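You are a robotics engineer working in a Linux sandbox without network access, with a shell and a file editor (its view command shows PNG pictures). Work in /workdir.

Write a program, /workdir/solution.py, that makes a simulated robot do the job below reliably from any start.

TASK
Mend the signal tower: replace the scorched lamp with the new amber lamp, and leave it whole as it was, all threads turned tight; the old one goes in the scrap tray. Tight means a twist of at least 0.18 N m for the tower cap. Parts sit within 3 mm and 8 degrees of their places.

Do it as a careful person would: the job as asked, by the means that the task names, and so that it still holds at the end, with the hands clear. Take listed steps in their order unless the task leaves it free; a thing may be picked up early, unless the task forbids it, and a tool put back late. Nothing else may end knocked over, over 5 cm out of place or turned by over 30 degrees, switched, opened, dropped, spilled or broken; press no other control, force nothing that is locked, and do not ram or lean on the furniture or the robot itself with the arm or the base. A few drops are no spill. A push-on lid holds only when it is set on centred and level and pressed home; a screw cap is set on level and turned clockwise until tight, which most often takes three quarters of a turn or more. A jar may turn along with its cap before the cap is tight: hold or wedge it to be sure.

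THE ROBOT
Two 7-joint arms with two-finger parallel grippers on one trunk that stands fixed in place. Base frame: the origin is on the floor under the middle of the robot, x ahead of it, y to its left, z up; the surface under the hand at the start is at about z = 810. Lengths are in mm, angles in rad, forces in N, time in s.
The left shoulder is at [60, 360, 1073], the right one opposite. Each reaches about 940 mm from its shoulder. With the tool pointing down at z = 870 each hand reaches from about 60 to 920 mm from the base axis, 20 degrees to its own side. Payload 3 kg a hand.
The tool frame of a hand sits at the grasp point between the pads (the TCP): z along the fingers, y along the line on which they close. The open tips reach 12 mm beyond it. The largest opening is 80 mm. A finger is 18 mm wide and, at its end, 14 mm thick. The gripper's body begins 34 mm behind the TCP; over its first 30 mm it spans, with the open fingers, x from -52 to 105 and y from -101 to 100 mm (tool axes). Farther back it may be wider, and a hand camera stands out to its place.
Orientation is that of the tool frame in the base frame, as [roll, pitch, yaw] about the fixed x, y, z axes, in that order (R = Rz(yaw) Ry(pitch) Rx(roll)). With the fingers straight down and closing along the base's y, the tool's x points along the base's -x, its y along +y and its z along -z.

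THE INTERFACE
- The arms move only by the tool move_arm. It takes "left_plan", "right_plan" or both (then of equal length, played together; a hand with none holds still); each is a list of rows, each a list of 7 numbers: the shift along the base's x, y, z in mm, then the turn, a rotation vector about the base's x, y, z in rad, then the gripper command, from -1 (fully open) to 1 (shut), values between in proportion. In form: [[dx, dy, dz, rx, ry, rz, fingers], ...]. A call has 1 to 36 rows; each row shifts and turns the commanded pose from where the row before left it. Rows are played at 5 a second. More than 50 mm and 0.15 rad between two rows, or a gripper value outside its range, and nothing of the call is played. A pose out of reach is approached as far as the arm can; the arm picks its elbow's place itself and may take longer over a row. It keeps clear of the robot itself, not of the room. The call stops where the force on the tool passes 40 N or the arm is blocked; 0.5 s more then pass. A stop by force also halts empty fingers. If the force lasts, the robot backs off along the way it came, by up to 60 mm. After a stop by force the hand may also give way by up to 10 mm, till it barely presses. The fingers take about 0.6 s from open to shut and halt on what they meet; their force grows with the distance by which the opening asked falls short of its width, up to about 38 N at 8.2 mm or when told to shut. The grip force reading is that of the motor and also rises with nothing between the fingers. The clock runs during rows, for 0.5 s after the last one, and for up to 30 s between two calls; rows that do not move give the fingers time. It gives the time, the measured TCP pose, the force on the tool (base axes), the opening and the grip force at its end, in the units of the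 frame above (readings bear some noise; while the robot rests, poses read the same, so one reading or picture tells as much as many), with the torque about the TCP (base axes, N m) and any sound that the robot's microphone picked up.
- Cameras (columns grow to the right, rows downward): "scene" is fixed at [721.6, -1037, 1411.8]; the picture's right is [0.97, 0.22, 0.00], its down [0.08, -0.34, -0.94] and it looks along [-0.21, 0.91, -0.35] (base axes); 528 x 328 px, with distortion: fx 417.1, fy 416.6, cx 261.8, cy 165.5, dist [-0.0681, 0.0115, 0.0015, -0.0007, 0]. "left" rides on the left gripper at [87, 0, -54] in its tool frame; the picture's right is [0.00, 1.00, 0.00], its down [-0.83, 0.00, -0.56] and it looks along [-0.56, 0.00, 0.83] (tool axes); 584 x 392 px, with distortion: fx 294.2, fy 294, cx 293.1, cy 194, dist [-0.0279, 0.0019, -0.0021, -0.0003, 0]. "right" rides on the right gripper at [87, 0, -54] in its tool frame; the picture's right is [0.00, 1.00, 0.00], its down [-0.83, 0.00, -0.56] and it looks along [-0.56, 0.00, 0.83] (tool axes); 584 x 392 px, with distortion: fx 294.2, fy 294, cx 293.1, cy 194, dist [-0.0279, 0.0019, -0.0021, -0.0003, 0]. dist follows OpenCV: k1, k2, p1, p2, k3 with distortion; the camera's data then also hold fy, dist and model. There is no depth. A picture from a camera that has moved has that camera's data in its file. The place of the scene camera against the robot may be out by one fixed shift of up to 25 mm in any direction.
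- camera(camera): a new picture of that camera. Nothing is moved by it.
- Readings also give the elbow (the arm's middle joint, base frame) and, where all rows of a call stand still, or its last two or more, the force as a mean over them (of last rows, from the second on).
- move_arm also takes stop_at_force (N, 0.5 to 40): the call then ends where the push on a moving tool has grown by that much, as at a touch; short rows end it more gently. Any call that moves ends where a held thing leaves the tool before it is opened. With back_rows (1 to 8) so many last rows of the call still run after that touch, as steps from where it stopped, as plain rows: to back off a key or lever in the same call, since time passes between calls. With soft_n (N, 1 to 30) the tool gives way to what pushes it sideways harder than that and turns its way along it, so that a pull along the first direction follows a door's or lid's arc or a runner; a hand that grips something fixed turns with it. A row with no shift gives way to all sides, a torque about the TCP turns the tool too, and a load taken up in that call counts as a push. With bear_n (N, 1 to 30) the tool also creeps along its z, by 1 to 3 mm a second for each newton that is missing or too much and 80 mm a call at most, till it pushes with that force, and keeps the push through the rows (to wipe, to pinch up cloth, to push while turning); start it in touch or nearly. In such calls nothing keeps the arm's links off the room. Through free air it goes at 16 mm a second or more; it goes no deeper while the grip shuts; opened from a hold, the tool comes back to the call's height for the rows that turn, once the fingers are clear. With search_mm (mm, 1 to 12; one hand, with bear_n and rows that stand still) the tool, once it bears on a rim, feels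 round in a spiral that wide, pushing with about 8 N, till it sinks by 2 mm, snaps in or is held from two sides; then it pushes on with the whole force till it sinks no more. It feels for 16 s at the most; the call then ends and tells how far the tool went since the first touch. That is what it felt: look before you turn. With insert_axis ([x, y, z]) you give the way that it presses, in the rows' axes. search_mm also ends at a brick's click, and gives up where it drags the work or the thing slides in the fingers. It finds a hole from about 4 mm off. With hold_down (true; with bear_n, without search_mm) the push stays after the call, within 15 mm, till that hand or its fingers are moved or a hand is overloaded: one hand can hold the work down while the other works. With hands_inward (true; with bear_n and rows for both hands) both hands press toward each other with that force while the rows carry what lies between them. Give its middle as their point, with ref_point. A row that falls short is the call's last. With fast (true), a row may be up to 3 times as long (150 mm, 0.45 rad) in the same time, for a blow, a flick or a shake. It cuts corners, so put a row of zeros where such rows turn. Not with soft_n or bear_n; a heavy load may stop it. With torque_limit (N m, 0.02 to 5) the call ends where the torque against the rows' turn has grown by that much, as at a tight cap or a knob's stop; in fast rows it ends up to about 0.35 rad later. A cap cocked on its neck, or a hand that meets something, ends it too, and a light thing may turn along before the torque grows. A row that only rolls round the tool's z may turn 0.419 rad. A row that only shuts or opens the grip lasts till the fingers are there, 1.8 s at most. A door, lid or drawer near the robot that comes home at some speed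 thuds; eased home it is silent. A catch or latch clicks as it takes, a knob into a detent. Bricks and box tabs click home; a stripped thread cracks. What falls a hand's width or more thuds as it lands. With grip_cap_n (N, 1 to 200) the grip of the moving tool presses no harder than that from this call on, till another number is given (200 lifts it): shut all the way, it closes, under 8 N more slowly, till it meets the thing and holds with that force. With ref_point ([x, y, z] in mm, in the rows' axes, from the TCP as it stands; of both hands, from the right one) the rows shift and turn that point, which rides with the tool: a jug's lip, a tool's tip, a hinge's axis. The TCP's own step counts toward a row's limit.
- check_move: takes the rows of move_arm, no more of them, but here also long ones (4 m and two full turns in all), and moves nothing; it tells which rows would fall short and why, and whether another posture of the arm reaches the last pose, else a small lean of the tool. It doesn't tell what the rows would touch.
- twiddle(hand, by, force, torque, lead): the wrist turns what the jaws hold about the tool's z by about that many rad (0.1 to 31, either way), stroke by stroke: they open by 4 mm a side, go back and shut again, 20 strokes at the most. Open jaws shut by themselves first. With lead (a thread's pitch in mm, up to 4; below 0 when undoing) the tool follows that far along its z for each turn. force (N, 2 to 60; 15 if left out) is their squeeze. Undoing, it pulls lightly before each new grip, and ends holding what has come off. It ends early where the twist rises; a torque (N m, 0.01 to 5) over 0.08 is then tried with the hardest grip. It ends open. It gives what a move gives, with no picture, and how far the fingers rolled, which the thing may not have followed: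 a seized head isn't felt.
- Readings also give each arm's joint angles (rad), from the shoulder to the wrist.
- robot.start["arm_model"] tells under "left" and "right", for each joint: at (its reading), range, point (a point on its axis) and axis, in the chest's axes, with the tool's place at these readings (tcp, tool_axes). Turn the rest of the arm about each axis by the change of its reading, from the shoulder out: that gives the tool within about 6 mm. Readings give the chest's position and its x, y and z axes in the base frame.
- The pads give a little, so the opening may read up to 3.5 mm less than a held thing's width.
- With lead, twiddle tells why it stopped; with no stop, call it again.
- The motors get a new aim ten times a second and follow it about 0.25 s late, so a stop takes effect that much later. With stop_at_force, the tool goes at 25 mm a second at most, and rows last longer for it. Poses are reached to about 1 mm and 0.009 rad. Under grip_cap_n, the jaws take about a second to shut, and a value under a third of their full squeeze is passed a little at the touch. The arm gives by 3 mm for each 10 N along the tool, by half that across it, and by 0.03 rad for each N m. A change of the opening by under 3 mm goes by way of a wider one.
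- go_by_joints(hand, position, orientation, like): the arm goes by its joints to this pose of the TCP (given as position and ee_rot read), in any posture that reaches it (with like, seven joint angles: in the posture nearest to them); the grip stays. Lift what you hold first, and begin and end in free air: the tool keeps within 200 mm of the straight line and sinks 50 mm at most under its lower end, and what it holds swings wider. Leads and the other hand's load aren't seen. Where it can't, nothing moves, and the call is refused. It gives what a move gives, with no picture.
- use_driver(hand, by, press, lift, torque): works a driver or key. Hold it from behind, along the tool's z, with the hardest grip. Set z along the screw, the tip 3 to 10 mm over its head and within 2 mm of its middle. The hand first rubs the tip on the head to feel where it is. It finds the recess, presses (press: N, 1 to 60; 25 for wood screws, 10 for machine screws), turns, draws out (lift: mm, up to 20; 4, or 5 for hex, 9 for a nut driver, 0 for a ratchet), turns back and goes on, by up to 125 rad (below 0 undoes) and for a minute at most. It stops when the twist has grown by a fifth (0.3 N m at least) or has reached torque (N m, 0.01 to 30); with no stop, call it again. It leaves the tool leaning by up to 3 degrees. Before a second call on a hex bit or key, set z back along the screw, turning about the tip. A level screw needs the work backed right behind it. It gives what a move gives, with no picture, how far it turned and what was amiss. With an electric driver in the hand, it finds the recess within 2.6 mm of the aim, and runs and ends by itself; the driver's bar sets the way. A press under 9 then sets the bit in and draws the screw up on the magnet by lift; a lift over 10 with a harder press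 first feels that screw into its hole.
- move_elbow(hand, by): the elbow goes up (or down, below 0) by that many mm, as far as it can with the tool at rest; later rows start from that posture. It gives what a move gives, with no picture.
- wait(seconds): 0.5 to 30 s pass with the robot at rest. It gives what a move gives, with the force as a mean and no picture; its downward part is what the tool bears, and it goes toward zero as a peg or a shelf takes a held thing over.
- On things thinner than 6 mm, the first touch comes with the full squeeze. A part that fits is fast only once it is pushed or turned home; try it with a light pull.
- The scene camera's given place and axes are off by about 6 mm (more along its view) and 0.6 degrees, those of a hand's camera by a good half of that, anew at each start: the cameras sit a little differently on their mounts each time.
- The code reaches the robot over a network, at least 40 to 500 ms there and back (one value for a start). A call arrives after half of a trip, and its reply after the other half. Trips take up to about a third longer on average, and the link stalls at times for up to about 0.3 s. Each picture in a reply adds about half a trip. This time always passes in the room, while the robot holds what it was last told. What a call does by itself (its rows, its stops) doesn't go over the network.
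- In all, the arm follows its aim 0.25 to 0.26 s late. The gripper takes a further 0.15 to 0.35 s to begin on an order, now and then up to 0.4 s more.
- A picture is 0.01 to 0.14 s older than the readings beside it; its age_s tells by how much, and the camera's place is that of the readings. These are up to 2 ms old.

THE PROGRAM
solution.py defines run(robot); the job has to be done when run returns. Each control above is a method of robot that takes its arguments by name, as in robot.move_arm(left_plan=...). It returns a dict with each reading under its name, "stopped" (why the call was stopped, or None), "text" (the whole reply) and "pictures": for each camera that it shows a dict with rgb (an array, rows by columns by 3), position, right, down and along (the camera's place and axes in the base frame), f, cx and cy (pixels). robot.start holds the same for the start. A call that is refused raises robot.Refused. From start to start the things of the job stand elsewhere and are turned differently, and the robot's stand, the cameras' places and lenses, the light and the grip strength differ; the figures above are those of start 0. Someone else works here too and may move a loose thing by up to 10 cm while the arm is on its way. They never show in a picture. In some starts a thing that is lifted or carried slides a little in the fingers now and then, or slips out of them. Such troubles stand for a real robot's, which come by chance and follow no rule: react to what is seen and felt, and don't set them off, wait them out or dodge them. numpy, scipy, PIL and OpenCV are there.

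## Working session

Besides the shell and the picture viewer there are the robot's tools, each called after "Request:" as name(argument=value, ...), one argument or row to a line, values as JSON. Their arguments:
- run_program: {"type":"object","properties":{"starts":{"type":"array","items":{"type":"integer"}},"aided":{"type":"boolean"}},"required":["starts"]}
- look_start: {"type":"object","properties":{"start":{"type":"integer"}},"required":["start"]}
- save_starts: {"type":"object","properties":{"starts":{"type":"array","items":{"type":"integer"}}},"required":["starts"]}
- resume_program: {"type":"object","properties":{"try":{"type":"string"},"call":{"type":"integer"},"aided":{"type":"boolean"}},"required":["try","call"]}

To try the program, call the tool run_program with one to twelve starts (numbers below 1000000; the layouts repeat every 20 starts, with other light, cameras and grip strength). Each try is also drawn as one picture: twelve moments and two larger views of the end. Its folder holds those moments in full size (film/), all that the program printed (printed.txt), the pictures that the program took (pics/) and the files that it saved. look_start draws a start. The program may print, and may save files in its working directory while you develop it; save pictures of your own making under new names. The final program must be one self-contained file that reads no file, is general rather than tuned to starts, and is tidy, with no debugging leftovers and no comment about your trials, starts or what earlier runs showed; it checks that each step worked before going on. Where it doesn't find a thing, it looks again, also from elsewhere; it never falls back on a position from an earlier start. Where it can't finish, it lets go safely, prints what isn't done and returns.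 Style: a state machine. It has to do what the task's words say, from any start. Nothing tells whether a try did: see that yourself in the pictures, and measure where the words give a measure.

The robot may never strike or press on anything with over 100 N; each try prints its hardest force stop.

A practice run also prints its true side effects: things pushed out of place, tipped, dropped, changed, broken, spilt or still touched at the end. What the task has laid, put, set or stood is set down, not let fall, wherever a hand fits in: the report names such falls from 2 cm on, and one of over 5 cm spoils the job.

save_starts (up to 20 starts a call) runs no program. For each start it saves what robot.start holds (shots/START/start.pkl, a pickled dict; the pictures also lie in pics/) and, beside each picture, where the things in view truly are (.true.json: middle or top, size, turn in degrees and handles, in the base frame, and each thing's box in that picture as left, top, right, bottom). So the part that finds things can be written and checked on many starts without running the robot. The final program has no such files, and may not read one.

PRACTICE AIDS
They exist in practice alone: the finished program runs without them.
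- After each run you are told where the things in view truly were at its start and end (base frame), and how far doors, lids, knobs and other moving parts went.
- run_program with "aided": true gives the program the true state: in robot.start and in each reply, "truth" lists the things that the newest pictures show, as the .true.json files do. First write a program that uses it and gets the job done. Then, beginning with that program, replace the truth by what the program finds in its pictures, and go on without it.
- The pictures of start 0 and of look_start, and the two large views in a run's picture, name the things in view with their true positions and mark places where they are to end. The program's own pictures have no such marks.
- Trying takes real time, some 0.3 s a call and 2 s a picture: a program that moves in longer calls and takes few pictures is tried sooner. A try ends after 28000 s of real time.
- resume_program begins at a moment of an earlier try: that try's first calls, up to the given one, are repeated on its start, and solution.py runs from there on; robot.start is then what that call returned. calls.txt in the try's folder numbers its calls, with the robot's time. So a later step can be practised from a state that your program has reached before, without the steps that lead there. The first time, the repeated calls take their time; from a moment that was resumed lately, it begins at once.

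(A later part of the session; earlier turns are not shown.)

```bash
cd /workdir; ls; wc -l src/*; ls runs | tail -20
```

```text
dev
pics
runs
shots
solution.py
src
start0
   35 src/00_head.py
  131 src/10_geom.py
  223 src/20_vision.py
  307 src/30_find.py
  129 src/40_room.py
  151 src/50_body.py
  194 src/60_plan.py
  625 src/70_job.py
  181 src/90_dev.py
 1976 total
019_start5
020_start20
020_start22
020_start24
020_start27
020_start28
020_start29
021_start22
022_start30
022_start31
022_start32
022_start33
022_start34
022_start35
022_start36
022_start37
022_start38
022_start39
022_start40
022_start49
```

```bash
cd /workdir; cat src/70_job.py
```

```text
# ---------------------------------------------------------------- the job

GRIP_TILTS = ((0, 20, -20, 32, -32, 40, 46), (5, -5, 10, -10, 15, -15, 26, -29, 50, 55))
DESK_LIFT, ROD_LIFT = 60.0, 22.0
NARROW_OPENING = 62.0
HOUSING_WAIST, HOUSING_RUN_IN, HOUSING_TILTS = 12.0, 90.0, (78, 83, 88)
TOUCH = 3.0                  # N
TIGHT, STUCK = 0.3, 0.55     # N m: well over what counts as tight, and more than that takes to undo
BURNT = 0.11                 # share of a lamp's side
REGRIP_COST = 4.0
MOST_TROUBLES, MOST_STEPS = 14, 70


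class State(Enum):
    FIND = auto()
    SURVEY = auto()
    DECIDE = auto()
    SEARCH = auto()
    UNSCREW = auto()
    TAKE = auto()
    PARK = auto()
    SCRAP = auto()
    THREAD = auto()
    TIGHTEN = auto()
    INSPECT = auto()
    RECOVER = auto()
    LEAVE = auto()
    DONE = auto()


def heading_of(orientation):
    return np.degrees(np.arctan2(orientation[0, 1], -orientation[1, 1]))


def headings_along(axis):
    return np.degrees(np.arctan2(axis[1], axis[0])) + np.array([0, 180])


def ways_to_hold(part, tilt, headings):
    """Foot and axis in the tool frame, and the headings that give them: a lying part allows only two."""
    centre = part.middle + (part.waist - part.height / 2) * abs(part.axis[2]) * UP
    for group in headings_along(part.axis)[:, None] if part.lies else [headings]:
        orientation = tool_frame(group[0], tilt)
        yield (part.foot - centre) @ orientation, part.axis @ orientation, group


class Job:
    """The state machine. DECIDE picks each step from where the things are, so a mishap only changes what comes next."""

    def __init__(self, robot):
        self.body, self.room = Body(robot), Room()
        self.planner = Planner(self.body, self.room)
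        self.cap, self.new, self.old = Part("cap"), Part("new lamp", "amber"), None
        self.goal = []               # the parts of the mended tower, from the bottom up
        self.subject = None          # the part that the next step is about
        self.views = [self.body.view(hand, robot.start["pictures"][hand]) for hand in HANDS]     # for the map
        self.hand = HANDS[0]         # the hand that worked last
        self.screwed = True          # whether the cap is on its thread
        self.tight = self.mended = False
        self.troubles = self.steps = 0

    def run(self):
        state = State.FIND
        while state is not State.DONE and self.troubles < MOST_TROUBLES + 4:
            try:
                state = getattr(self, state.name.lower())()
            except Trouble as trouble:
                print(f"{state.name}: {trouble}")
                self.troubles += 1
                state = State.RECOVER
        self.report()

    def report(self):
        room, undone = self.room, ["the tower was not made out, so nothing was changed"]
        if self.goal:
            undone = [f"the {part.name} is not in its place" for level, part in enumerate(self.goal)
                      if room.stack[level:level + 1] != [part]]
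            undone += [text for text, done in (("the scorched lamp is not in the tray", room.in_tray(self.old)),
                                               ("the cap is not tight", self.tight),
                                               ("the work has not passed its last check", self.mended)) if not done]
        print("Not done: " + "; ".join(undone) if undone else "The tower is mended.")

    @property
    def giving_up(self):
        return self.troubles >= MOST_TROUBLES or self.steps > MOST_STEPS

    @property
    def missing(self):
        grip = self.body.grip
        return [part for part in self.room.parts if part.foot is None and not (grip and grip.part is part)]

    # ---- looking

    def go(self, stance, what):
        if stance is None:
            raise Trouble(f"no clear place for a hand to {what}")
        self.hand = stance.hand
        self.planner.travel(stance.hand, stance.hover)

    def look_at(self, target, hands=HANDS, distances=(220, 280, 340), tilts=(20, 0, 45), headings=HEADINGS):
        """A picture of the target from a clear place. A hand that holds a part keeps it upright."""
        grip = self.body.grip
        if grip:
            hands, tilts = [grip.hand], [grip.resting_tilt]
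        stances = [self.planner.viewpoint(hand, target, distances, tilts, headings) for hand in hands]
        self.go(cheapest(stances), "look from")
        return self.body.look(self.hand)

    def clear_of_held(self, view):
        grip = self.body.grip
        if grip is None:
            return view
        return view.behind(self.body.placed(grip.hand, grip.part.balls(grip.foot, grip.axis)))

    def notice(self, view):
        """Bring the places of the tray and the loose parts up to date, as far as the picture shows them."""
        room, grip = self.room, self.body.grip
        view = self.clear_of_held(view).behind(room.tower_balls())
        if room.tray and edge_support(view, Tray, *room.tray)[1][0] > 70:
            room.tray = fit_tray(view, *room.tray)
        room.tray = room.tray or find_tray(view, room.desk)
        for part in room.parts:
            if grip and part is grip.part or room.on_rod(part):
                continue
            if part.foot is not None and view.shows_whole(part.shape(), part.foot, part.axis):
                *pose, support = fit_part(view, part, part.foot, part.axis)
                part.foot, part.axis = pose if support > 0.6 else (None, None)
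            if part.foot is None:
                pose = find_part(view.behind(room.known_balls()), part, room.floor, room.open_desk | (not self.goal))
                part.foot, part.axis = pose or (None, None)

    def check_tower(self, view, reach=0):
        """Fit the tower, and see whether a part has left its top or a missing one has dropped back on it."""
        room, believed = self.room, self.room.stack
        view, stacks = self.clear_of_held(view), [believed, believed[:-1]]
        if self.cap not in believed:
            stacks += [believed + [part] for part in self.missing if part.colour or len(believed) == LAMP_COUNT]
        fits = [fit_stack(view, stack, room.tower, reach) for stack in stacks]
        best = np.argmax([share + 0.1 * (stack is believed) for stack, (_, share) in zip(stacks, fits)])
        (foot, share), stack = fits[best], stacks[best]
        if share < 0.5:
            raise Trouble("the tower doesn't look as it should")
        for part in believed:
            part.foot = part.foot + foot - room.tower if part in stack else None
        room.tower = foot
        if len(stack) > len(believed):
            stack[-1].foot, stack[-1].axis = room.seat(len(believed)), UP
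        return stack is believed

    def check_grip(self, view):
        """Measure how the part sits in the hand, since it may have slid."""
        grip = self.body.grip
        if not self.body.holds(grip.hand):
            raise Trouble(f"the {grip.part.name} is no longer in the hand")
        foot, share = fit_held(view, grip.part, self.body.pose(grip.hand), grip.foot, grip.axis)
        if share > 0.68:
            grip.foot = foot

    # ---- stances

    def lift_for(self, foot):
        """How far a part with this foot is lifted to be free."""
        on_rod = np.linalg.norm((foot - self.room.tower)[:2]) < 12
        return self.room.rod_top + ROD_LIFT - foot[2] if on_rod else DESK_LIFT

    def put_stance(self, grip, places, tilt, opening=FULL_OPENING, extra=0.0, headings=HEADINGS):
        """The best stance of this tilt in which the gripped part rests on one of these places."""
        index, heading = (a.ravel() for a in np.meshgrid(np.arange(len(places)), headings))
        orientations = tool_frame(heading, tilt)
        feet = grip.part.foot_over(np.array(places)[index], orientations @ grip.axis)
        return self.planner.stance(grip.hand, feet - orientations @ grip.foot, orientations,
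                                   self.lift_for(places[0]) * UP, hand_balls(opening), grip.part,
                                   np.broadcast_to(extra, len(places))[index])

    def seat_stance(self, grip):
        return self.put_stance(grip, [self.room.seat(self.goal.index(grip.part))], grip.tilt)

    def tray_stance(self, grip):
        foot, axis = self.room.tray
        shifts = np.array([(0, 0), (-14, 0), (14, 0), (0, -10), (0, 10)])
        places = foot + TRAY_FLOOR * UP + shifts @ [axis, np.cross(UP, axis)]
        return self.put_stance(grip, places, grip.resting_tilt, NARROW_OPENING, np.abs(shifts).sum(1) / 60)

    def spot_stance(self, grip):
        stances = []
        for spot in self.room.free_spots(12):
            stances.append(self.put_stance(grip, [spot], grip.resting_tilt))
            if stances[-1] and stances[-1].cost < 1 + 0.3 * len(stances):
                break
        return cheapest(stances)

    def onward_cost(self, grip):
        """How well a part that is held so can be brought to where it has to go."""
        if grip.part is self.old:
            stance = self.tray_stance(grip)
        else:
            stance = self.spot_stance(grip) if self.room.on_rod(grip.part) else self.seat_stance(grip)
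        return stance.cost if stance else REGRIP_COST * (1 + grip.quarters)

    def opening_for(self, part):
        return NARROW_OPENING if self.room.in_tray(part) else FULL_OPENING

    def grip_stance(self, part):
        """The stance and grip with which to take a part; in a tight place the search is a finer one."""
        place, best = part.middle - part.rise(part.axis) * UP, (np.inf, None, None)
        for tilts, fineness in zip(GRIP_TILTS, (HEADINGS, np.arange(-180, 180, 5.0))):
            options = []
            for hand, tilt in product(HANDS, tilts):
                for foot, axis, headings in ways_to_hold(part, tilt, fineness):
                    grip = Grip(hand, part, foot, axis)
                    options.append((self.put_stance(grip, [place], tilt, self.opening_for(part), 0, headings), grip))
            for stance, grip in sorted(filter(all, options), key=lambda option: option[0].cost):
                cost = stance.cost + 0.15 * (grip.hand != self.hand) + 0.6 * (grip.tilt < -8)
                cost += self.onward_cost(grip) if cost < best[0] else 0
                if cost < best[0]:
                    best = (cost, stance, grip)
            if best[1] and best[1].cost < 1.5 and not best[2].quarters:
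                break
        return best[1:]

    def cap_stance(self, hand, sense):
        """A stance over the cap with room to turn the hand all round, at the start of a stroke in this sense."""
        angle = np.radians(HEADINGS)
        sweep = np.column_stack([95 * np.cos(angle), 95 * np.sin(angle), 0 * angle - 60, 0 * angle + 22])
        positions = np.tile(self.cap.foot + self.cap.waist * UP, (len(HEADINGS), 1))
        return self.planner.stance(hand, positions, tool_frame(HEADINGS, 0), DESK_LIFT * UP,
                                   np.vstack([hand_balls(FULL_OPENING), sweep]), self.cap,
                                   roll_end=self.planner.roll_limit(hand, -sense))

    def housing_stance(self, hand):
        """A stance with the fingers round the housing under the lamps."""
        orientations = tool_frame(*(a.ravel() for a in np.meshgrid(HEADINGS, HOUSING_TILTS)))
        back = -unit(orientations[:, :, 2] * [1, 1, 0])
        return self.planner.stance(hand, self.room.tower - HOUSING_WAIST * UP + 4 * back, orientations,
                                   HOUSING_RUN_IN * back, hand_balls(FULL_OPENING))

    # ---- handling

    def come_down(self, position, orientation):
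        """Move over a pose and go straight down to it, stopping at any touch."""
        body, hand = self.body, self.hand
        body.slide(hand, np.append(position[:2], body.pose(hand)[0][2]), orientation, stop_at_force=2 * TOUCH)
        if body.slide(hand, position, orientation, stop_at_force=2 * TOUCH):
            raise Trouble("the hand met something on its way down")
        body.settle(hand, position, orientation)

    def close_on(self, name):
        self.body.set_fingers(self.hand, 0)
        if not self.body.holds(self.hand):
            raise Trouble(f"the fingers didn't close on the {name}")

    def take_up(self, part):
        """Lift the part that the fingers have closed on."""
        body, hand = self.body, self.hand
        position, orientation = body.pose(hand)
        lift = self.lift_for(part.foot)
        options = {"soft_n": 2, "step": 8} if self.room.on_rod(part) else {}
        foot = (part.foot - position) @ orientation * [1, 0, 1]
        body.grip = Grip(hand, part, foot, unit(part.axis @ orientation * [1, 0, 1]))
        part.foot = part.axis = None
        if body.slide(hand, position + lift * UP, **options) or not body.holds(hand):
            raise Trouble(f"the {part.name} didn't come up with the hand")

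    def hold_over(self, place, tilt):
        """Hold the part as if it rested on a place in the air."""
        body, grip = self.body, self.body.grip
        orientation = tool_frame(heading_of(body.pose(self.hand)[1]), tilt)
        position = grip.part.foot_over(place, orientation @ grip.axis) - orientation @ grip.foot
        if body.slide(self.hand, position, orientation, stop_at_force=2 * TOUCH):
            raise Trouble(f"the {grip.part.name} was stopped in the air")
        body.settle(self.hand, position, orientation)

    def lower(self, level, **options):
        """Lower the part till it touches; returns how far it then is above the level."""
        body, hand = self.body, self.hand
        target = body.pose(hand)[0] + (level - 5 - body.grip.place(*body.pose(hand))[2]) * UP
        stopped = body.slide(hand, target, step=3, stop_at_force=TOUCH, **options)
        if not body.holds(hand):
            raise Trouble(f"the {body.grip.part.name} slipped out")
        if not stopped:
            raise Trouble(f"the {body.grip.part.name} came down on nothing")
        return body.grip.place(*body.pose(hand))[2] - level

    def let_go(self, place, opening=FULL_OPENING):
        """Open the fingers, note that the part now rests on the place, and lift the hand clear of it."""
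        body, hand, part = self.body, self.hand, self.body.grip.part
        axis = body.pose(hand)[1] @ body.grip.axis
        part.axis = unit(axis * (UP if abs(axis[2]) > 0.7 else 1 - UP))
        body.set_fingers(hand, opening)
        body.grip, part.foot = None, part.foot_over(place, part.axis)
        if body.slide(hand, body.pose(hand)[0] + self.lift_for(place) * UP, stop_at_force=2 * TOUCH):
            raise Trouble(f"the hand caught on something as it left the {part.name}")
        body.set_fingers(hand, FULL_OPENING)

    def set_down(self, stance, opening=FULL_OPENING):
        """Set the held part down where the stance has it, unless something has come into the way."""
        body, room, grip = self.body, self.room, self.body.grip
        place, tray = grip.place(stance.position, stance.orientation), room.tray
< truncated lines 301-306 >
...ace")
        if tray and not (room.tray and np.linalg.norm(room.tray[0] - tray[0]) < 8):
            raise Trouble("the tray has been moved")
        self.hold_over(place + (DESK_LIFT - 10) * UP, grip.resting_tilt)
        if self.lower(place[2]) > 12:
            raise Trouble(f"the {grip.part.name} met something before it was down")
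        self.let_go(np.append(grip.place(*body.pose(self.hand))[:2], place[2]), opening)
        self.notice(body.look(self.hand))

    def stroke(self, sense):
        """The angle that the hand can still turn in this sense."""
        side = np.sign(self.body.arms[self.hand].shoulder[1])
        return side * (self.planner.roll_limit(self.hand, sense) - self.body.joints(self.hand)[6])

    def steady_tower(self, stance):
        """Grip the tower's housing, so that it can't turn along with the cap."""
        body, room = self.body, self.room
        self.go(stance, "steady the tower")
        body.set_fingers(self.hand, FULL_OPENING)
        foot, share = fit_standing(body.look(self.hand), stack_shape(LAMP_COUNT, True), room.tower, [5, 5, 0])
        if share < 0.5 or np.linalg.norm(foot - room.tower) > 8:
            raise Trouble("the tower isn't where it was")
        body.steadying = self.hand
        pose = stance.position + foot - room.tower, stance.orientation
        if body.slide(self.hand, *pose, stop_at_force=2 * TOUCH):
            raise Trouble("the hand met something on its way to the housing")
        body.settle(self.hand, *pose)
        self.close_on("housing")

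    def release_tower(self):
        body, hand = self.body, self.body.steadying
        if hand:
            body.set_fingers(hand, FULL_OPENING)
            position, orientation = body.pose(hand)
            body.slide(hand, position - HOUSING_RUN_IN * unit(orientation[:, 2] * [1, 1, 0]), stop_at_force=2 * TOUCH)
            body.steadying = None

    def reach_for_cap(self, sense):
        """Steady the tower with one hand, and bring the other one down round the cap, open."""
        body = self.body
        pairs = [(self.cap_stance(hand, sense), self.housing_stance(other(hand))) for hand in HANDS]
        pairs = [pair for pair in pairs if all(pair)]
        if not pairs:
            raise Trouble("no clear places for one hand at the cap and the other at the housing")
        turner, holder = min(pairs, key=lambda pair: pair[0].cost + pair[1].cost)
        self.steady_tower(holder)
        stance = self.cap_stance(turner.hand, sense)
        self.go(stance, "turn the cap")
        body.set_fingers(self.hand, FULL_OPENING)
        if not self.check_tower(body.look(self.hand)):
            raise Trouble("the cap isn't on the tower")
        self.come_down(self.cap.foot + self.cap.waist * UP, stance.orientation)

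    def regrip_cap(self, sense):
        """Let go of the cap, turn back for another stroke in this sense, and centre the hand on it again."""
        body = self.body
        body.set_fingers(self.hand, FULL_OPENING)
        body.roll(self.hand, self.stroke(-sense))
        body.slide(self.hand, self.cap.foot + self.cap.waist * UP, tool_frame(heading_of(body.pose(self.hand)[1]), 0))

    def comes_away(self):
        """Pull lightly at what the hand holds, after easing any push from the side."""
        body, hand = self.body, self.hand
        body.rows(hand, 2, soft_n=1)
        start = body.pose(hand)[0][2]
        body.rows(hand, 5, 5 * UP, stop_at_force=TOUCH + 1)
        return body.pose(hand)[0][2] - start > 1.5

    def turn_cap(self, sense, **options):
        """One stroke, following the thread; returns why it was stopped, or None."""
        angle, lead = self.stroke(sense), THREAD_PITCH / (2 * np.pi)
        stopped = self.body.roll(self.hand, angle, lead * angle, **options)
        self.cap.foot = self.cap.foot + lead * (angle - self.stroke(sense)) * UP
        return stopped

    def screw_down(self):
        """One clockwise stroke, which goes on in small steps once the cap resists. Returns whether it got tight."""
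        body, hand = self.body, self.hand
        self.screwed = True
        stopped = self.turn_cap(-1, step=0.1, torque_limit=0.2)
        twists = [0]
        while stopped and len(twists) < 12 and self.stroke(-1) < 0.2:
            body.roll(hand, -0.07)
            twists.append(body.moment(hand)[2])
            if min(twists[-2:]) > TIGHT:
                return True
        return False

    # ---- the states

    def find(self):
        """Find the tower, in the latest pictures or from other places at that height."""
        room = self.room
        for mount in self.body.mounts.values():
            mount[:] = 0
        foot = find_tower([*self.views[-2:], self.body.look("scene")])
        for x, y in ((600, 100), (600, -200), (600, 400), (800, 0), (600, -500), (400, 0)):
            if foot is None:
                self.views.append(self.look_at(np.array([x, y, NOMINAL_DESK]), distances=[520], tilts=[20]))
                foot = find_tower(self.views[-1:])
        if foot is None:
            return State.LEAVE
        room.tower = np.append(foot[:2], NOMINAL_DESK + STACK_FOOT)
        return State.SURVEY

    def survey(self):
        """Look at the tower from all round with both hands: this sets the cameras right and maps the desk."""
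        body, room = self.body, self.room
        lamps = [Part("lamp", "any", room.seat(level), UP) for level in range(LAMP_COUNT)]
        self.cap.foot, self.cap.axis = room.seat(LAMP_COUNT), UP
        room.parts = [*lamps, self.cap, self.new]
        for view in self.views:
            self.notice(view)
        close = []
        for hand, side in (("right", -1), ("left", 1)):
            for heading, tilts in ((-130, (0, 55)), (100, (0, 55)), (-10, (65, 50))):
                room.map_desk(bare_desk(self.views, room.tower, room.desk, 1))
                close.append(self.look_at(room.seat(2.5), [hand], range(200, 361, 40), tilts,
                                          side * heading + 20 * self.troubles))
                self.views.append(close[-1])
        foot = calibrate(close, [body.mounts[hand] for hand in HANDS], room.tower)
        if foot is None:
            raise Trouble("the views of the tower don't agree")
        room.tower, burns = foot, []
        for level, lamp in enumerate(lamps):
            lamp.foot = room.seat(level)
            lamp.colour, burn = read_lamp(close, lamp.foot)
            lamp.name = f"{lamp.colour} lamp"
            burns.append(burn)
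        if not all(lamp.colour for lamp in lamps) or max(burns) < BURNT:
            raise Trouble("can't tell the lamps' colours, or which one is scorched")
        self.cap.foot = room.seat(LAMP_COUNT)
        self.old = lamps[np.argmax(burns)]
        self.old.name = "scorched lamp"
        self.goal = [self.new if lamp is self.old else lamp for lamp in lamps] + [self.cap]
        for view in close:
            self.notice(view)
        room.map_desk(bare_desk(self.views, room.tower, room.desk, 2),
                      low_clutter([view.behind(room.known_balls()) for view in close], room.desk))
        return State.DECIDE

    def decide(self):
        room, grip = self.room, self.body.grip
        self.steps += 1
        if self.giving_up:
            return State.PARK if grip else State.LEAVE
        if not self.goal:
            return State.FIND
        stack = room.stack
        sound = stack == self.goal[:len(stack)]
        wanted = self.goal[len(stack)] if sound and stack != self.goal else None
        if grip:
            if grip.part is self.old and room.tray:
                return State.SCRAP
            return State.THREAD if grip.part is wanted else State.PARK
        if not room.tray or self.missing:
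            return State.SEARCH
        if not sound:
            self.subject = stack[-1]
            return State.UNSCREW if self.subject is self.cap else State.TAKE
        self.subject = wanted if room.in_tray(self.old) else self.old
        if self.subject:
            return State.TAKE
        return State.INSPECT if self.tight else State.TIGHTEN

    def search(self):
        """Look over the desk from one place after another till everything is found."""
        room = self.room
        for shift in ((0, 150), (0, -200), (-120, 0), (120, 0), (0, 350), (0, -400)):
            target = np.append(room.tower[:2] + shift, room.desk)
            self.notice(self.look_at(target, distances=(340, 420, 500), headings=100 * self.troubles + HEADINGS[:18]))
            if room.tray and not self.missing:
                return State.DECIDE
        raise Trouble("not everything was found")

    def unscrew(self):
        """Turn the cap anticlockwise, stroke by stroke, till a light pull brings it away."""
        body, cap = self.body, self.cap
        self.tight = False
        self.reach_for_cap(1)
        for _ in range(10):
            self.close_on(cap.name)
            free = not self.screwed and self.comes_away()
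            if not free:
                self.turn_cap(1, torque_limit=STUCK)
                free = self.comes_away()
            if free:
                self.screwed = False
                cap.foot = np.append(cap.foot[:2], body.pose(self.hand)[0][2] - cap.waist)
                self.release_tower()
                self.take_up(cap)
                return State.DECIDE
            self.regrip_cap(1)
        raise Trouble("the cap doesn't come off")

    def take(self):
        body, room, part = self.body, self.room, self.subject
        if part.lies and part is not self.old:       # only an end shows which is the top
            self.notice(self.look_at(part.middle, tilts=(-20, 70), headings=headings_along(part.axis)))
            if part.foot is None:
                return State.DECIDE
        stance, grip = self.grip_stance(part)
        self.go(stance, f"take the {part.name}")
        body.set_fingers(self.hand, self.opening_for(part))
        view = body.look(self.hand)
        if room.on_rod(part):
            self.check_tower(view)
        else:
            self.notice(view)
        if part.foot is None:
            return State.DECIDE
        position = part.foot - stance.orientation @ grip.foot
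        if np.linalg.norm(position - stance.position) > 8 or part.axis @ stance.orientation @ grip.axis < 0.98:
            return State.DECIDE
        self.come_down(position, stance.orientation)
        self.close_on(part.name)
        self.take_up(part)
        return State.DECIDE

    def park(self):
        room, grip = self.room, self.body.grip
        stance = self.spot_stance(grip)
        if stance is None:
            raise Trouble("no free place on the desk")
        room.shunned.append(grip.place(stance.position, stance.orientation))
        self.set_down(stance)
        room.shunned.pop()
        return State.DECIDE

    def scrap(self):
        room, grip = self.room, self.body.grip
        self.notice(self.look_at(room.tray[0]))
        stance = room.tray and self.tray_stance(grip)
        if not stance:
            return State.PARK
        self.set_down(stance, NARROW_OPENING)
        return State.DECIDE

    def thread(self):
        """Lower the held part over the rod till it sits on the one below."""
        body, room, grip = self.body, self.room, self.body.grip
        stance = self.seat_stance(grip)
        if stance is None or grip.tries >= 2:        # then a fresh grip is needed
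            return State.PARK
        grip.tries += 1
        level = self.goal.index(grip.part)
        self.check_tower(self.look_at(room.seat(level), headings=heading_of(stance.orientation)))
        self.go(self.seat_stance(grip), f"set the {grip.part.name} on")
        self.check_grip(body.look(self.hand))
        seat = room.seat(level)
        self.hold_over(np.append(seat[:2], room.rod_top + 5), grip.tilt)
        gap = self.lower(seat[2], soft_n=1)
        if gap > (6 if grip.part is self.cap else 3.5):
            body.rows(self.hand, 2, bear_n=4, search_mm=6, insert_axis=[0, 0, -1])
            gap = self.lower(seat[2], soft_n=1)
        if gap > 6:
            raise Trouble(f"the {grip.part.name} doesn't go down the rod")
        self.let_go(seat + (grip.part is self.cap) * gap * UP)
        self.check_tower(body.look(self.hand))
        return State.DECIDE

    def tighten(self):
        body = self.body
        self.reach_for_cap(-1)
        for _ in range(9):
            self.close_on(self.cap.name)
            self.tight = self.screw_down()
            if self.tight:
                body.set_fingers(self.hand, FULL_OPENING)
                body.slide(self.hand, body.pose(self.hand)[0] + DESK_LIFT * UP, stop_at_force=2 * TOUCH)
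                self.release_tower()
                return State.DECIDE
            self.regrip_cap(-1)
        raise Trouble("the cap doesn't get tight")

    def inspect(self):
        """See that the old lamp is in the tray, that the right lamps are on the tower, and that the cap is home."""
        room = self.room
        self.notice(self.look_at(room.tray[0]))
        view = self.look_at(room.seat(2.5), tilts=(65, 50), headings=100 * self.troubles + HEADINGS[:27])
        if not self.check_tower(view) or not room.in_tray(self.old):
            return State.DECIDE
        gap, share = cap_gap(view, room.tower)
        colours, burns = zip(*(read_lamp([view], lamp.foot) for lamp in room.stack[:-1]))
        if share < 0.5 or list(colours) != [lamp.colour for lamp in self.goal[:-1]] or max(burns) > BURNT:
            raise Trouble("the tower doesn't look as it should")
        self.mended = gap < 1.8
        return State.LEAVE if self.mended else State.UNSCREW

    def recover(self):
        """Lift the hand clear, and see again what it holds and what is on the tower."""
        body, room, hand = self.body, self.room, self.hand
        self.release_tower()
        if not body.holds(hand):
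            body.grip = None
        if body.grip is None:
            body.set_fingers(hand, max(body.openings[hand], NARROW_OPENING))
        position = body.pose(hand)[0]
        by_tower = room.tower is not None and np.linalg.norm((position - room.tower)[:2]) < FOOT_RADIUS
        rise = (room.rod_top + ROD_LIFT if by_tower else room.desk + DESK_LIFT) + LAMP_BODY - position[2]
        if rise > 0:
            body.slide(hand, position + rise * UP, step=8, soft_n=2)
        if not body.holds(hand):
            body.grip = None
            body.set_fingers(hand, FULL_OPENING)
        if self.goal and not self.giving_up:
            view = self.look_at(room.seat(len(room.stack) - 1), distances=(260, 320), tilts=(50, 0),
                                headings=100 * self.troubles + HEADINGS[:27])
            self.check_tower(view, 112)
            self.notice(view)
        return State.DECIDE

    def leave(self):
        for hand in HANDS:
            self.planner.travel(hand, self.planner.rest[hand])
        return State.DONE


def run(robot):
    Job(robot).run()
```

```bash
cd /workdir; sed -n 296,310p src/70_job.py; cat src/60_plan.py src/40_room.py
```

```text
    def set_down(self, stance, opening=FULL_OPENING):
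        """Set the held part down where the stance has it, unless something has come into the way."""
        body, room, grip = self.body, self.room, self.body.grip
        place, tray = grip.place(stance.position, stance.orientation), room.tray
        self.go(stance, "set a part down")
        view = body.look(self.hand)
        self.check_grip(view)
        self.notice(view)
        if any(np.linalg.norm((part.middle - place)[:2]) < 2 * RADIUS + 10 for part in room.loose):
            raise Trouble("something has come to stand on the chosen place")
        if tray and not (room.tray and np.linalg.norm(room.tray[0] - tray[0]) < 8):
            raise Trouble("the tray has been moved")
        self.hold_over(place + (DESK_LIFT - 10) * UP, grip.resting_tilt)
        if self.lower(place[2]) > 12:


# ---------------------------------------------------------------- planning

HEADINGS = np.arange(-180, 180, 10.0)
SWIVELS = np.array([-0.9, -0.45, 0.0, 0.45, 0.9])
LEAST_GAP, ROUTE_GAP, ARM_MARGIN = 2.0, 20.0, 20.0
ROLL_MARGIN = 0.5


class NoWay(Trouble):
    """No clear route was found."""


@dataclass
class Stance:
    """A pose of the tool at its work, and the posture from which it goes straight to it."""

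    hand: str
    position: np.ndarray
    orientation: np.ndarray
    hover: np.ndarray
    cost: float


def cheapest(stances):
    return min(filter(None, stances), key=lambda stance: stance.cost, default=None)


def other(hand):
    return HANDS[1 - HANDS.index(hand)]


class Planner:
    """Chooses postures and routes that keep the arm clear. One arm moves at a time, while the other is parked."""

    def __init__(self, body, room):
        self.body, self.room = body, room
        self.rest, self.chance = {}, np.random.default_rng(0)
        for hand, arm in body.arms.items():
            place = arm.shoulder * [1, 1.15, 1] + [300, 0, 200]
            self.rest[hand] = arm.solve(place, tool_frame(180, 0), [0, -0.6, 0, 2.2, 0, 1.5, 0])[0][0]

    def parked(self, hand):
        """Where an arm stays while the other one works: at rest, unless it steadies the tower."""
        return self.body.joints(hand) if hand == self.body.steadying else self.rest[hand]

    def gaps(self, hand, q, in_tool, leave_out=None, other_at=None):
        """For each posture, the least distance to each thing in the room and to the other arm."""
        arm, other_arm = self.body.arms[hand], self.body.arms[other(hand)]
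        (others,), sizes = other_arm.balls(self.parked(other(hand)) if other_at is None else other_at, ROUGH_HAND)
        centres, radii = arm.balls(q, ROUGH_HAND)
        apart = (cdist(centres.reshape(-1, 3), others) - sizes).min(1).reshape(-1, len(radii)) - radii
        return np.column_stack([self.room.gaps(*arm.balls(q, in_tool), leave_out), apart.min(1) - ARM_MARGIN])

    def postures(self, hand, positions, orientations):
        """Postures with the elbow in several places for each pose: the index of the pose, and the joints."""
        arm = self.body.arms[hand]
        index, swivel = (a.ravel() for a in np.meshgrid(np.arange(len(positions)), SWIVELS))
        side = np.sign(arm.shoulder[1])
        wrist = positions[index] - 200 * orientations[index, :, 2] - arm.shoulder
        bearing = np.arctan2(wrist[:, 1], wrist[:, 0])
        heading = np.arctan2(orientations[index, 0, 1], -orientations[index, 1, 1])
        middle = (arm.low[6] + arm.high[6]) / 2
        seed = np.tile([0.0, 0.3, 0.0, 1.9, 0.0, 1.0, 0.0], (len(index), 1))
        seed[:, 0], seed[:, 2] = -side * bearing - swivel, 1.3 * swivel
        seed[:, 6] = (side * (heading - bearing - np.pi) - middle + np.pi) % (2 * np.pi) - np.pi + middle
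        q, reached = arm.solve(positions[index], orientations[index], seed, 30)
        return index[reached], q[reached]

    def strain(self, hand, q):
        """Cost of postures near the joints' limits, nearly stretched, or with the elbow far over."""
        arm = self.body.arms[hand]
        spare = np.minimum(q - arm.low, arm.high - q)
        return (np.exp(-(spare - JOINT_MARGIN) / 0.12).sum(1) + np.exp((0.7 - q[:, 3]) / 0.15)
                + 0.15 * q[:, 2] ** 2 + 0.05 * q[:, 4] ** 2)

    def stance(self, hand, positions, orientations, run_in, in_tool, leave_out=None, extra=0.0, roll_end=None):
        """The best of these poses to go straight to from the offset `run_in`, or None if none is clear.

        `extra` is a cost for each pose; `roll_end` asks for the last joint near that reading.
        """
        arm = self.body.arms[hand]
        index, q = self.postures(hand, positions, orientations)
        cost = np.broadcast_to(extra, len(positions))[index].astype(float)
        shares = np.linspace(0, 1, int(np.ceil(np.linalg.norm(run_in, axis=-1).max() / 30)) + 1)
        for share in shares:
            if not len(q):
                return None
            q, reached = arm.solve((positions + share * run_in)[index], orientations[index], q, 10)
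            gaps = self.gaps(hand, q, in_tool, leave_out)
            risk = np.exp(-np.maximum(gaps, 0) / 9).sum(1) + self.strain(hand, q)
            cost += risk if share == 0 else risk / len(shares)
            keep = np.flatnonzero(reached & (gaps.min(1) > LEAST_GAP))
            index, q, cost = index[keep], q[keep], cost[keep]
        if not len(q):
            return None
        cost += 0.02 * np.abs(q - self.body.joints(hand)).sum(1)
        if roll_end is not None:
            cost += np.abs(q[:, 6] - roll_end)
        best = cost.argmin()
        return Stance(hand, positions[index[best]], orientations[index[best]], q[best], cost[best])

    def roll_limit(self, hand, sense):
        """Reading of the last joint at which a stroke in this sense (above zero: anticlockwise) ends."""
        arm = self.body.arms[hand]
        return arm.high[6] - ROLL_MARGIN if sense * arm.shoulder[1] > 0 else arm.low[6] + ROLL_MARGIN

    def viewpoint(self, hand, target, distances, tilts, best_headings):
        """A stance from which the hand's camera looks at the target, past the tower if that isn't the target."""
        distance, heading, tilt = (a.ravel() for a in np.meshgrid(distances, HEADINGS[::2], tilts))
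        orientations = tool_frame(heading, tilt)
        eyes = target - distance[:, None] * (orientations @ self.body.sight_in_tool)
        extra = distance / 300 + np.abs(tilt - tilts[0]) / 100
        extra = extra + 3 * (1 - np.cos(np.radians(heading[:, None] - best_headings)).max(1))
        if self.room.tower is not None and np.linalg.norm((target - self.room.tower)[:2]) > FOOT_RADIUS:
            rays = np.linspace(eyes, target + 0 * eyes, 20)
            gap = from_cylinder(rays, self.room.tower - STACK_FOOT * UP, UP, RADIUS, ROD_TOP).min(0)
            extra = extra + 2 * np.exp(-gap / 15)
        return self.stance(hand, eyes - orientations @ self.body.eye_in_tool, orientations, 0 * UP,
                           self.body.in_tool(hand) + [0, 0, 0, 10], extra=extra)

    def waypoints(self, hand, start, goal):
        """Postures above, behind and beside both ends of a way, and the resting posture with the hand turned like them."""
        arm, found = self.body.arms[hand], []
        for end in (start, goal):
            (position,), (orientation,) = arm.pose(end)
            q = np.tile(end, (6, 1))
            for distance in np.arange(50, 401, 70):
                aside = 1.5 * np.sign(arm.shoulder[1]) * max(distance - 120, 0)
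                shifts = [distance * UP, distance * unit(UP - orientation[:, 2]), distance * unit([-1, 0, 1]),
                          (-min(distance, 120), aside, 30), (-0.6 * distance, aside, 0.2 * distance),
                          (-0.6 * distance, aside, 0.6 * abs(aside))]
                q, reached = arm.solve(position + np.array(shifts), orientation, q, 15)
                found += list(q[reached])
            found.append(np.append(self.rest[hand][:6], end[6]))
        return found

    def shortest(self, hand, nodes):
        """The shortest clear way by the joints from the first posture to the second through any others, or None."""
        in_tool, other_at = self.body.in_tool(hand), self.body.joints(other(hand))
        gaps = self.gaps(hand, nodes, in_tool, other_at=other_at)
        least = np.minimum(gaps[:2].min(0) - 1, LEAST_GAP)
        usable = (gaps >= least).all(1)
        nodes, gaps = nodes[usable], gaps[usable]
        wanted = np.maximum(np.minimum(gaps - 3, ROUTE_GAP), least)
        lengths = np.linalg.norm((nodes[:, None] - nodes) * [1, 1, 1, 1, 0.5, 0.5, 0.3], axis=-1) + 0.3
        lengths += np.add.outer(*[np.maximum(ROUTE_GAP - gaps.min(1), 0) / 40] * 2)
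        cleared = set()
        for _ in range(400):
            distances, before = dijkstra(lengths, indices=1, return_predecessors=True)
            if np.isinf(distances[0]):
                break
            path = [0]
            while path[-1] != 1:
                path.append(before[path[-1]])
            for a, b in set(zip(path, path[1:])) - cleared:
                steps = np.linspace(nodes[a], nodes[b], int(np.abs(nodes[a] - nodes[b]).max() / 0.03) + 3)
                if any((self.gaps(hand, some, in_tool, other_at=other_at) < np.minimum(wanted[a], wanted[b])).any()
                       for some in (steps[1::8], steps)):
                    lengths[a, b] = lengths[b, a] = np.inf
                    break
                cleared.add((a, b))
            else:
                return nodes[path]
        return None

    def route(self, hand, goal):
        """Postures that lead the arm to the goal; more waypoints are drawn at random if the plain ones don't do."""
        arm, start = self.body.arms[hand], self.body.joints(hand)
        nodes = np.array([start, goal, *self.waypoints(hand, start, goal)])
        for _ in range(4):
            path = self.shortest(hand, nodes)
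            if path is not None:
                return path
            drawn = nodes[self.chance.integers(len(nodes), size=(30, 2))].mean(1) + self.chance.normal(0, 0.2, (30, 7))
            nodes = np.vstack([nodes, np.clip(drawn, arm.low + 0.2, arm.high - 0.2)])
        raise NoWay(f"no clear way for the {hand} arm")

    def bring(self, hand, goal, slack):
        if np.abs(self.body.joints(hand) - goal).max() > slack:
            path = self.route(hand, goal)
            for a, b in zip(path, path[1:]):
                for step in np.linspace(a, b, int(np.abs(b - a)[:6].max() / 1.2) + 2)[1:]:
                    self.body.swing(hand, step)

    def travel(self, hand, goal):
        """Park the other arm, making way for it if need be, and bring this one to a posture."""
        try:
            self.bring(other(hand), self.parked(other(hand)), 0.15)
        except NoWay:
            self.bring(hand, self.rest[hand], 0.15)
            self.bring(other(hand), self.parked(other(hand)), 0.15)
        self.bring(hand, goal, 0.005)


# ---------------------------------------------------------------- the room

OWN_SPACE = 300.0            # so far ahead of the robot nothing stands
TRUNK_RADIUS = 70.0


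def outside(*gaps):
    """Distance from a solid, given the distances past each pair of its faces."""
    return np.sqrt(sum(np.maximum(gap, 0) ** 2 for gap in gaps)) + np.minimum(np.maximum.reduce(gaps), 0)


def from_cylinder(points, foot, axis, radius, height):
    points = points - foot
    z = points @ axis
    return outside(np.sqrt(np.maximum((points * points).sum(-1) - z * z, 0)) - radius, np.maximum(-z, z - height))


def without_specks(mask):
    """The mask with its small holes filled."""
    holes, _ = ndimage.label(~mask)
    return mask | (np.bincount(holes.ravel()) * CELL ** 2 < 1500)[holes]


class Room:
    """What is known of the desk and of the things on it."""

    def __init__(self):
        self.tower = None            # foot of the lowest lamp
        self.tray = None             # foot and long axis
        self.parts = []
        self.shunned = []            # places where a part could not be set down
        self.bare = np.zeros(GRID.shape[:2], bool)
        self.to_clutter = self.to_unknown = np.maximum(OWN_SPACE - GRID[..., 0], 0)
        self.to_edge = np.zeros(GRID.shape[:2])

    @property
    def desk(self):
        return NOMINAL_DESK if self.tower is None else self.tower[2] - STACK_FOOT

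    @property
    def rod_top(self):
        return self.desk + ROD_TOP

    @property
    def floor(self):
        """For each cell, the level on which a part would rest there."""
        return self.desk + TRAY_FLOOR * (self.past_tray(GRID) < 0 if self.tray else 0 * self.bare)

    @property
    def open_desk(self):
        return self.bare & (np.linalg.norm(GRID - self.tower[:2], axis=-1) > FOOT_RADIUS + 10)

    def seat(self, level):
        return self.tower + level * LAMP_BODY * UP

    def on_rod(self, part):
        return part.foot is not None and np.linalg.norm((part.foot - self.tower)[:2]) < 12

    @property
    def stack(self):
        return sorted(filter(self.on_rod, self.parts), key=lambda part: part.foot[2])

    @property
    def loose(self):
        return [part for part in self.parts if part.foot is not None and not self.on_rod(part)]

    def past_tray(self, xy):
        """Distance past the tray's outline; below zero inside it."""
        foot, axis = self.tray
        local = np.abs((xy - foot[:2]) @ np.array([axis, np.cross(UP, axis)])[:, :2].T) - TRAY_HALF
        return outside(local[..., 0], local[..., 1])

    def in_tray(self, part):
        return part.foot is not None and self.tray is not None and self.past_tray(part.middle[:2]) < -15

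    def map_desk(self, bare, low=False):
        """Take over maps of the bare desk and of low clutter. The known things stand on desk, and the floor before it is free."""
        bare = bare | (np.linalg.norm(GRID - self.tower[:2], axis=-1) < FOOT_RADIUS + 25)
        for part in self.loose:
            bare |= np.linalg.norm(GRID - part.middle[:2], axis=-1) < RADIUS + 25
        if self.tray:
            bare |= self.past_tray(GRID) < 25
        self.bare = without_specks(bare)
        before = (np.cumsum(ndimage.binary_opening(self.bare, iterations=5), 0) == 0) & (GRID[..., 0] < self.tower[0] - 100)
        free = without_specks(bare | before)
        seams = ndimage.binary_dilation(low & ~free, iterations=4) & ndimage.binary_dilation(free, iterations=4)
        self.to_clutter = CELL * ndimage.distance_transform_edt(free)
        self.to_unknown = CELL * ndimage.distance_transform_edt(without_specks(free | low | seams))
        self.to_edge = CELL * ndimage.distance_transform_edt(self.bare)

    def tower_balls(self):
        top = max([part.foot[2] + part.height for part in self.stack], default=self.tower[2])
        return bar(self.tower - 60 * UP, np.append(self.tower[:2], top - 12), RADIUS + 3)

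    def known_balls(self):
        return np.vstack([self.tower_balls(), *(part.balls(part.foot, part.axis) for part in self.loose)])

    def gaps(self, centres, radii, leave_out=None):
        """For each row of balls, the least distance to each thing."""
        xy, z = centres[..., :2], centres[..., 2] - self.desk
        distances = [z, np.linalg.norm(xy, axis=-1) - TRUNK_RADIUS,
                     np.minimum(outside(at_cells(self.to_clutter, xy), z - LOW_HEIGHT),
                                outside(at_cells(self.to_unknown, xy), z - UNKNOWN_HEIGHT))]
        if self.tower is not None:
            foot = self.tower - STACK_FOOT * UP
            distances += [from_cylinder(centres, foot, UP, radius, height) for radius, height in
                          ((FOOT_RADIUS, FOOT_HEIGHT), (RADIUS, STACK_FOOT), (ROD_RADIUS, ROD_TOP))]
        if self.tray:
            distances.append(outside(np.abs(self.past_tray(xy) + 2) - 2, z - TRAY_HEIGHT))
        for part in self.parts:
            if part.foot is not None and part is not leave_out:
                body = min(part.height, LAMP_BODY)
                distances.append(from_cylinder(centres, part.foot, part.axis, RADIUS, body))
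        return np.stack([(distance - radii).min(-1) for distance in distances], -1)

    def free_spots(self, count):
        """The most open places on the desk near the tower."""
        from_tower = np.linalg.norm(GRID - self.tower[:2], axis=-1)
        spaces = [(self.to_edge, 55, 90), (self.to_unknown, 55, 140), (from_tower, FOOT_RADIUS + 45, 170)]
        spaces += [(np.linalg.norm(GRID - part.middle[:2], axis=-1), 85, 170) for part in self.loose]
        spaces += [(np.linalg.norm(GRID - place[:2], axis=-1), 40, 60) for place in self.shunned]
        if self.tray:
            spaces.append((self.past_tray(GRID), 45, 120))
        score = -from_tower / 500
        for space, least, ample in spaces:
            score = np.where(space < least, -99, score - np.maximum((ample - space) / (ample - least), 0) ** 2)
        return [np.append(GRID[cell], self.desk) for cell in peaks(score, -50, count, 60)]
```

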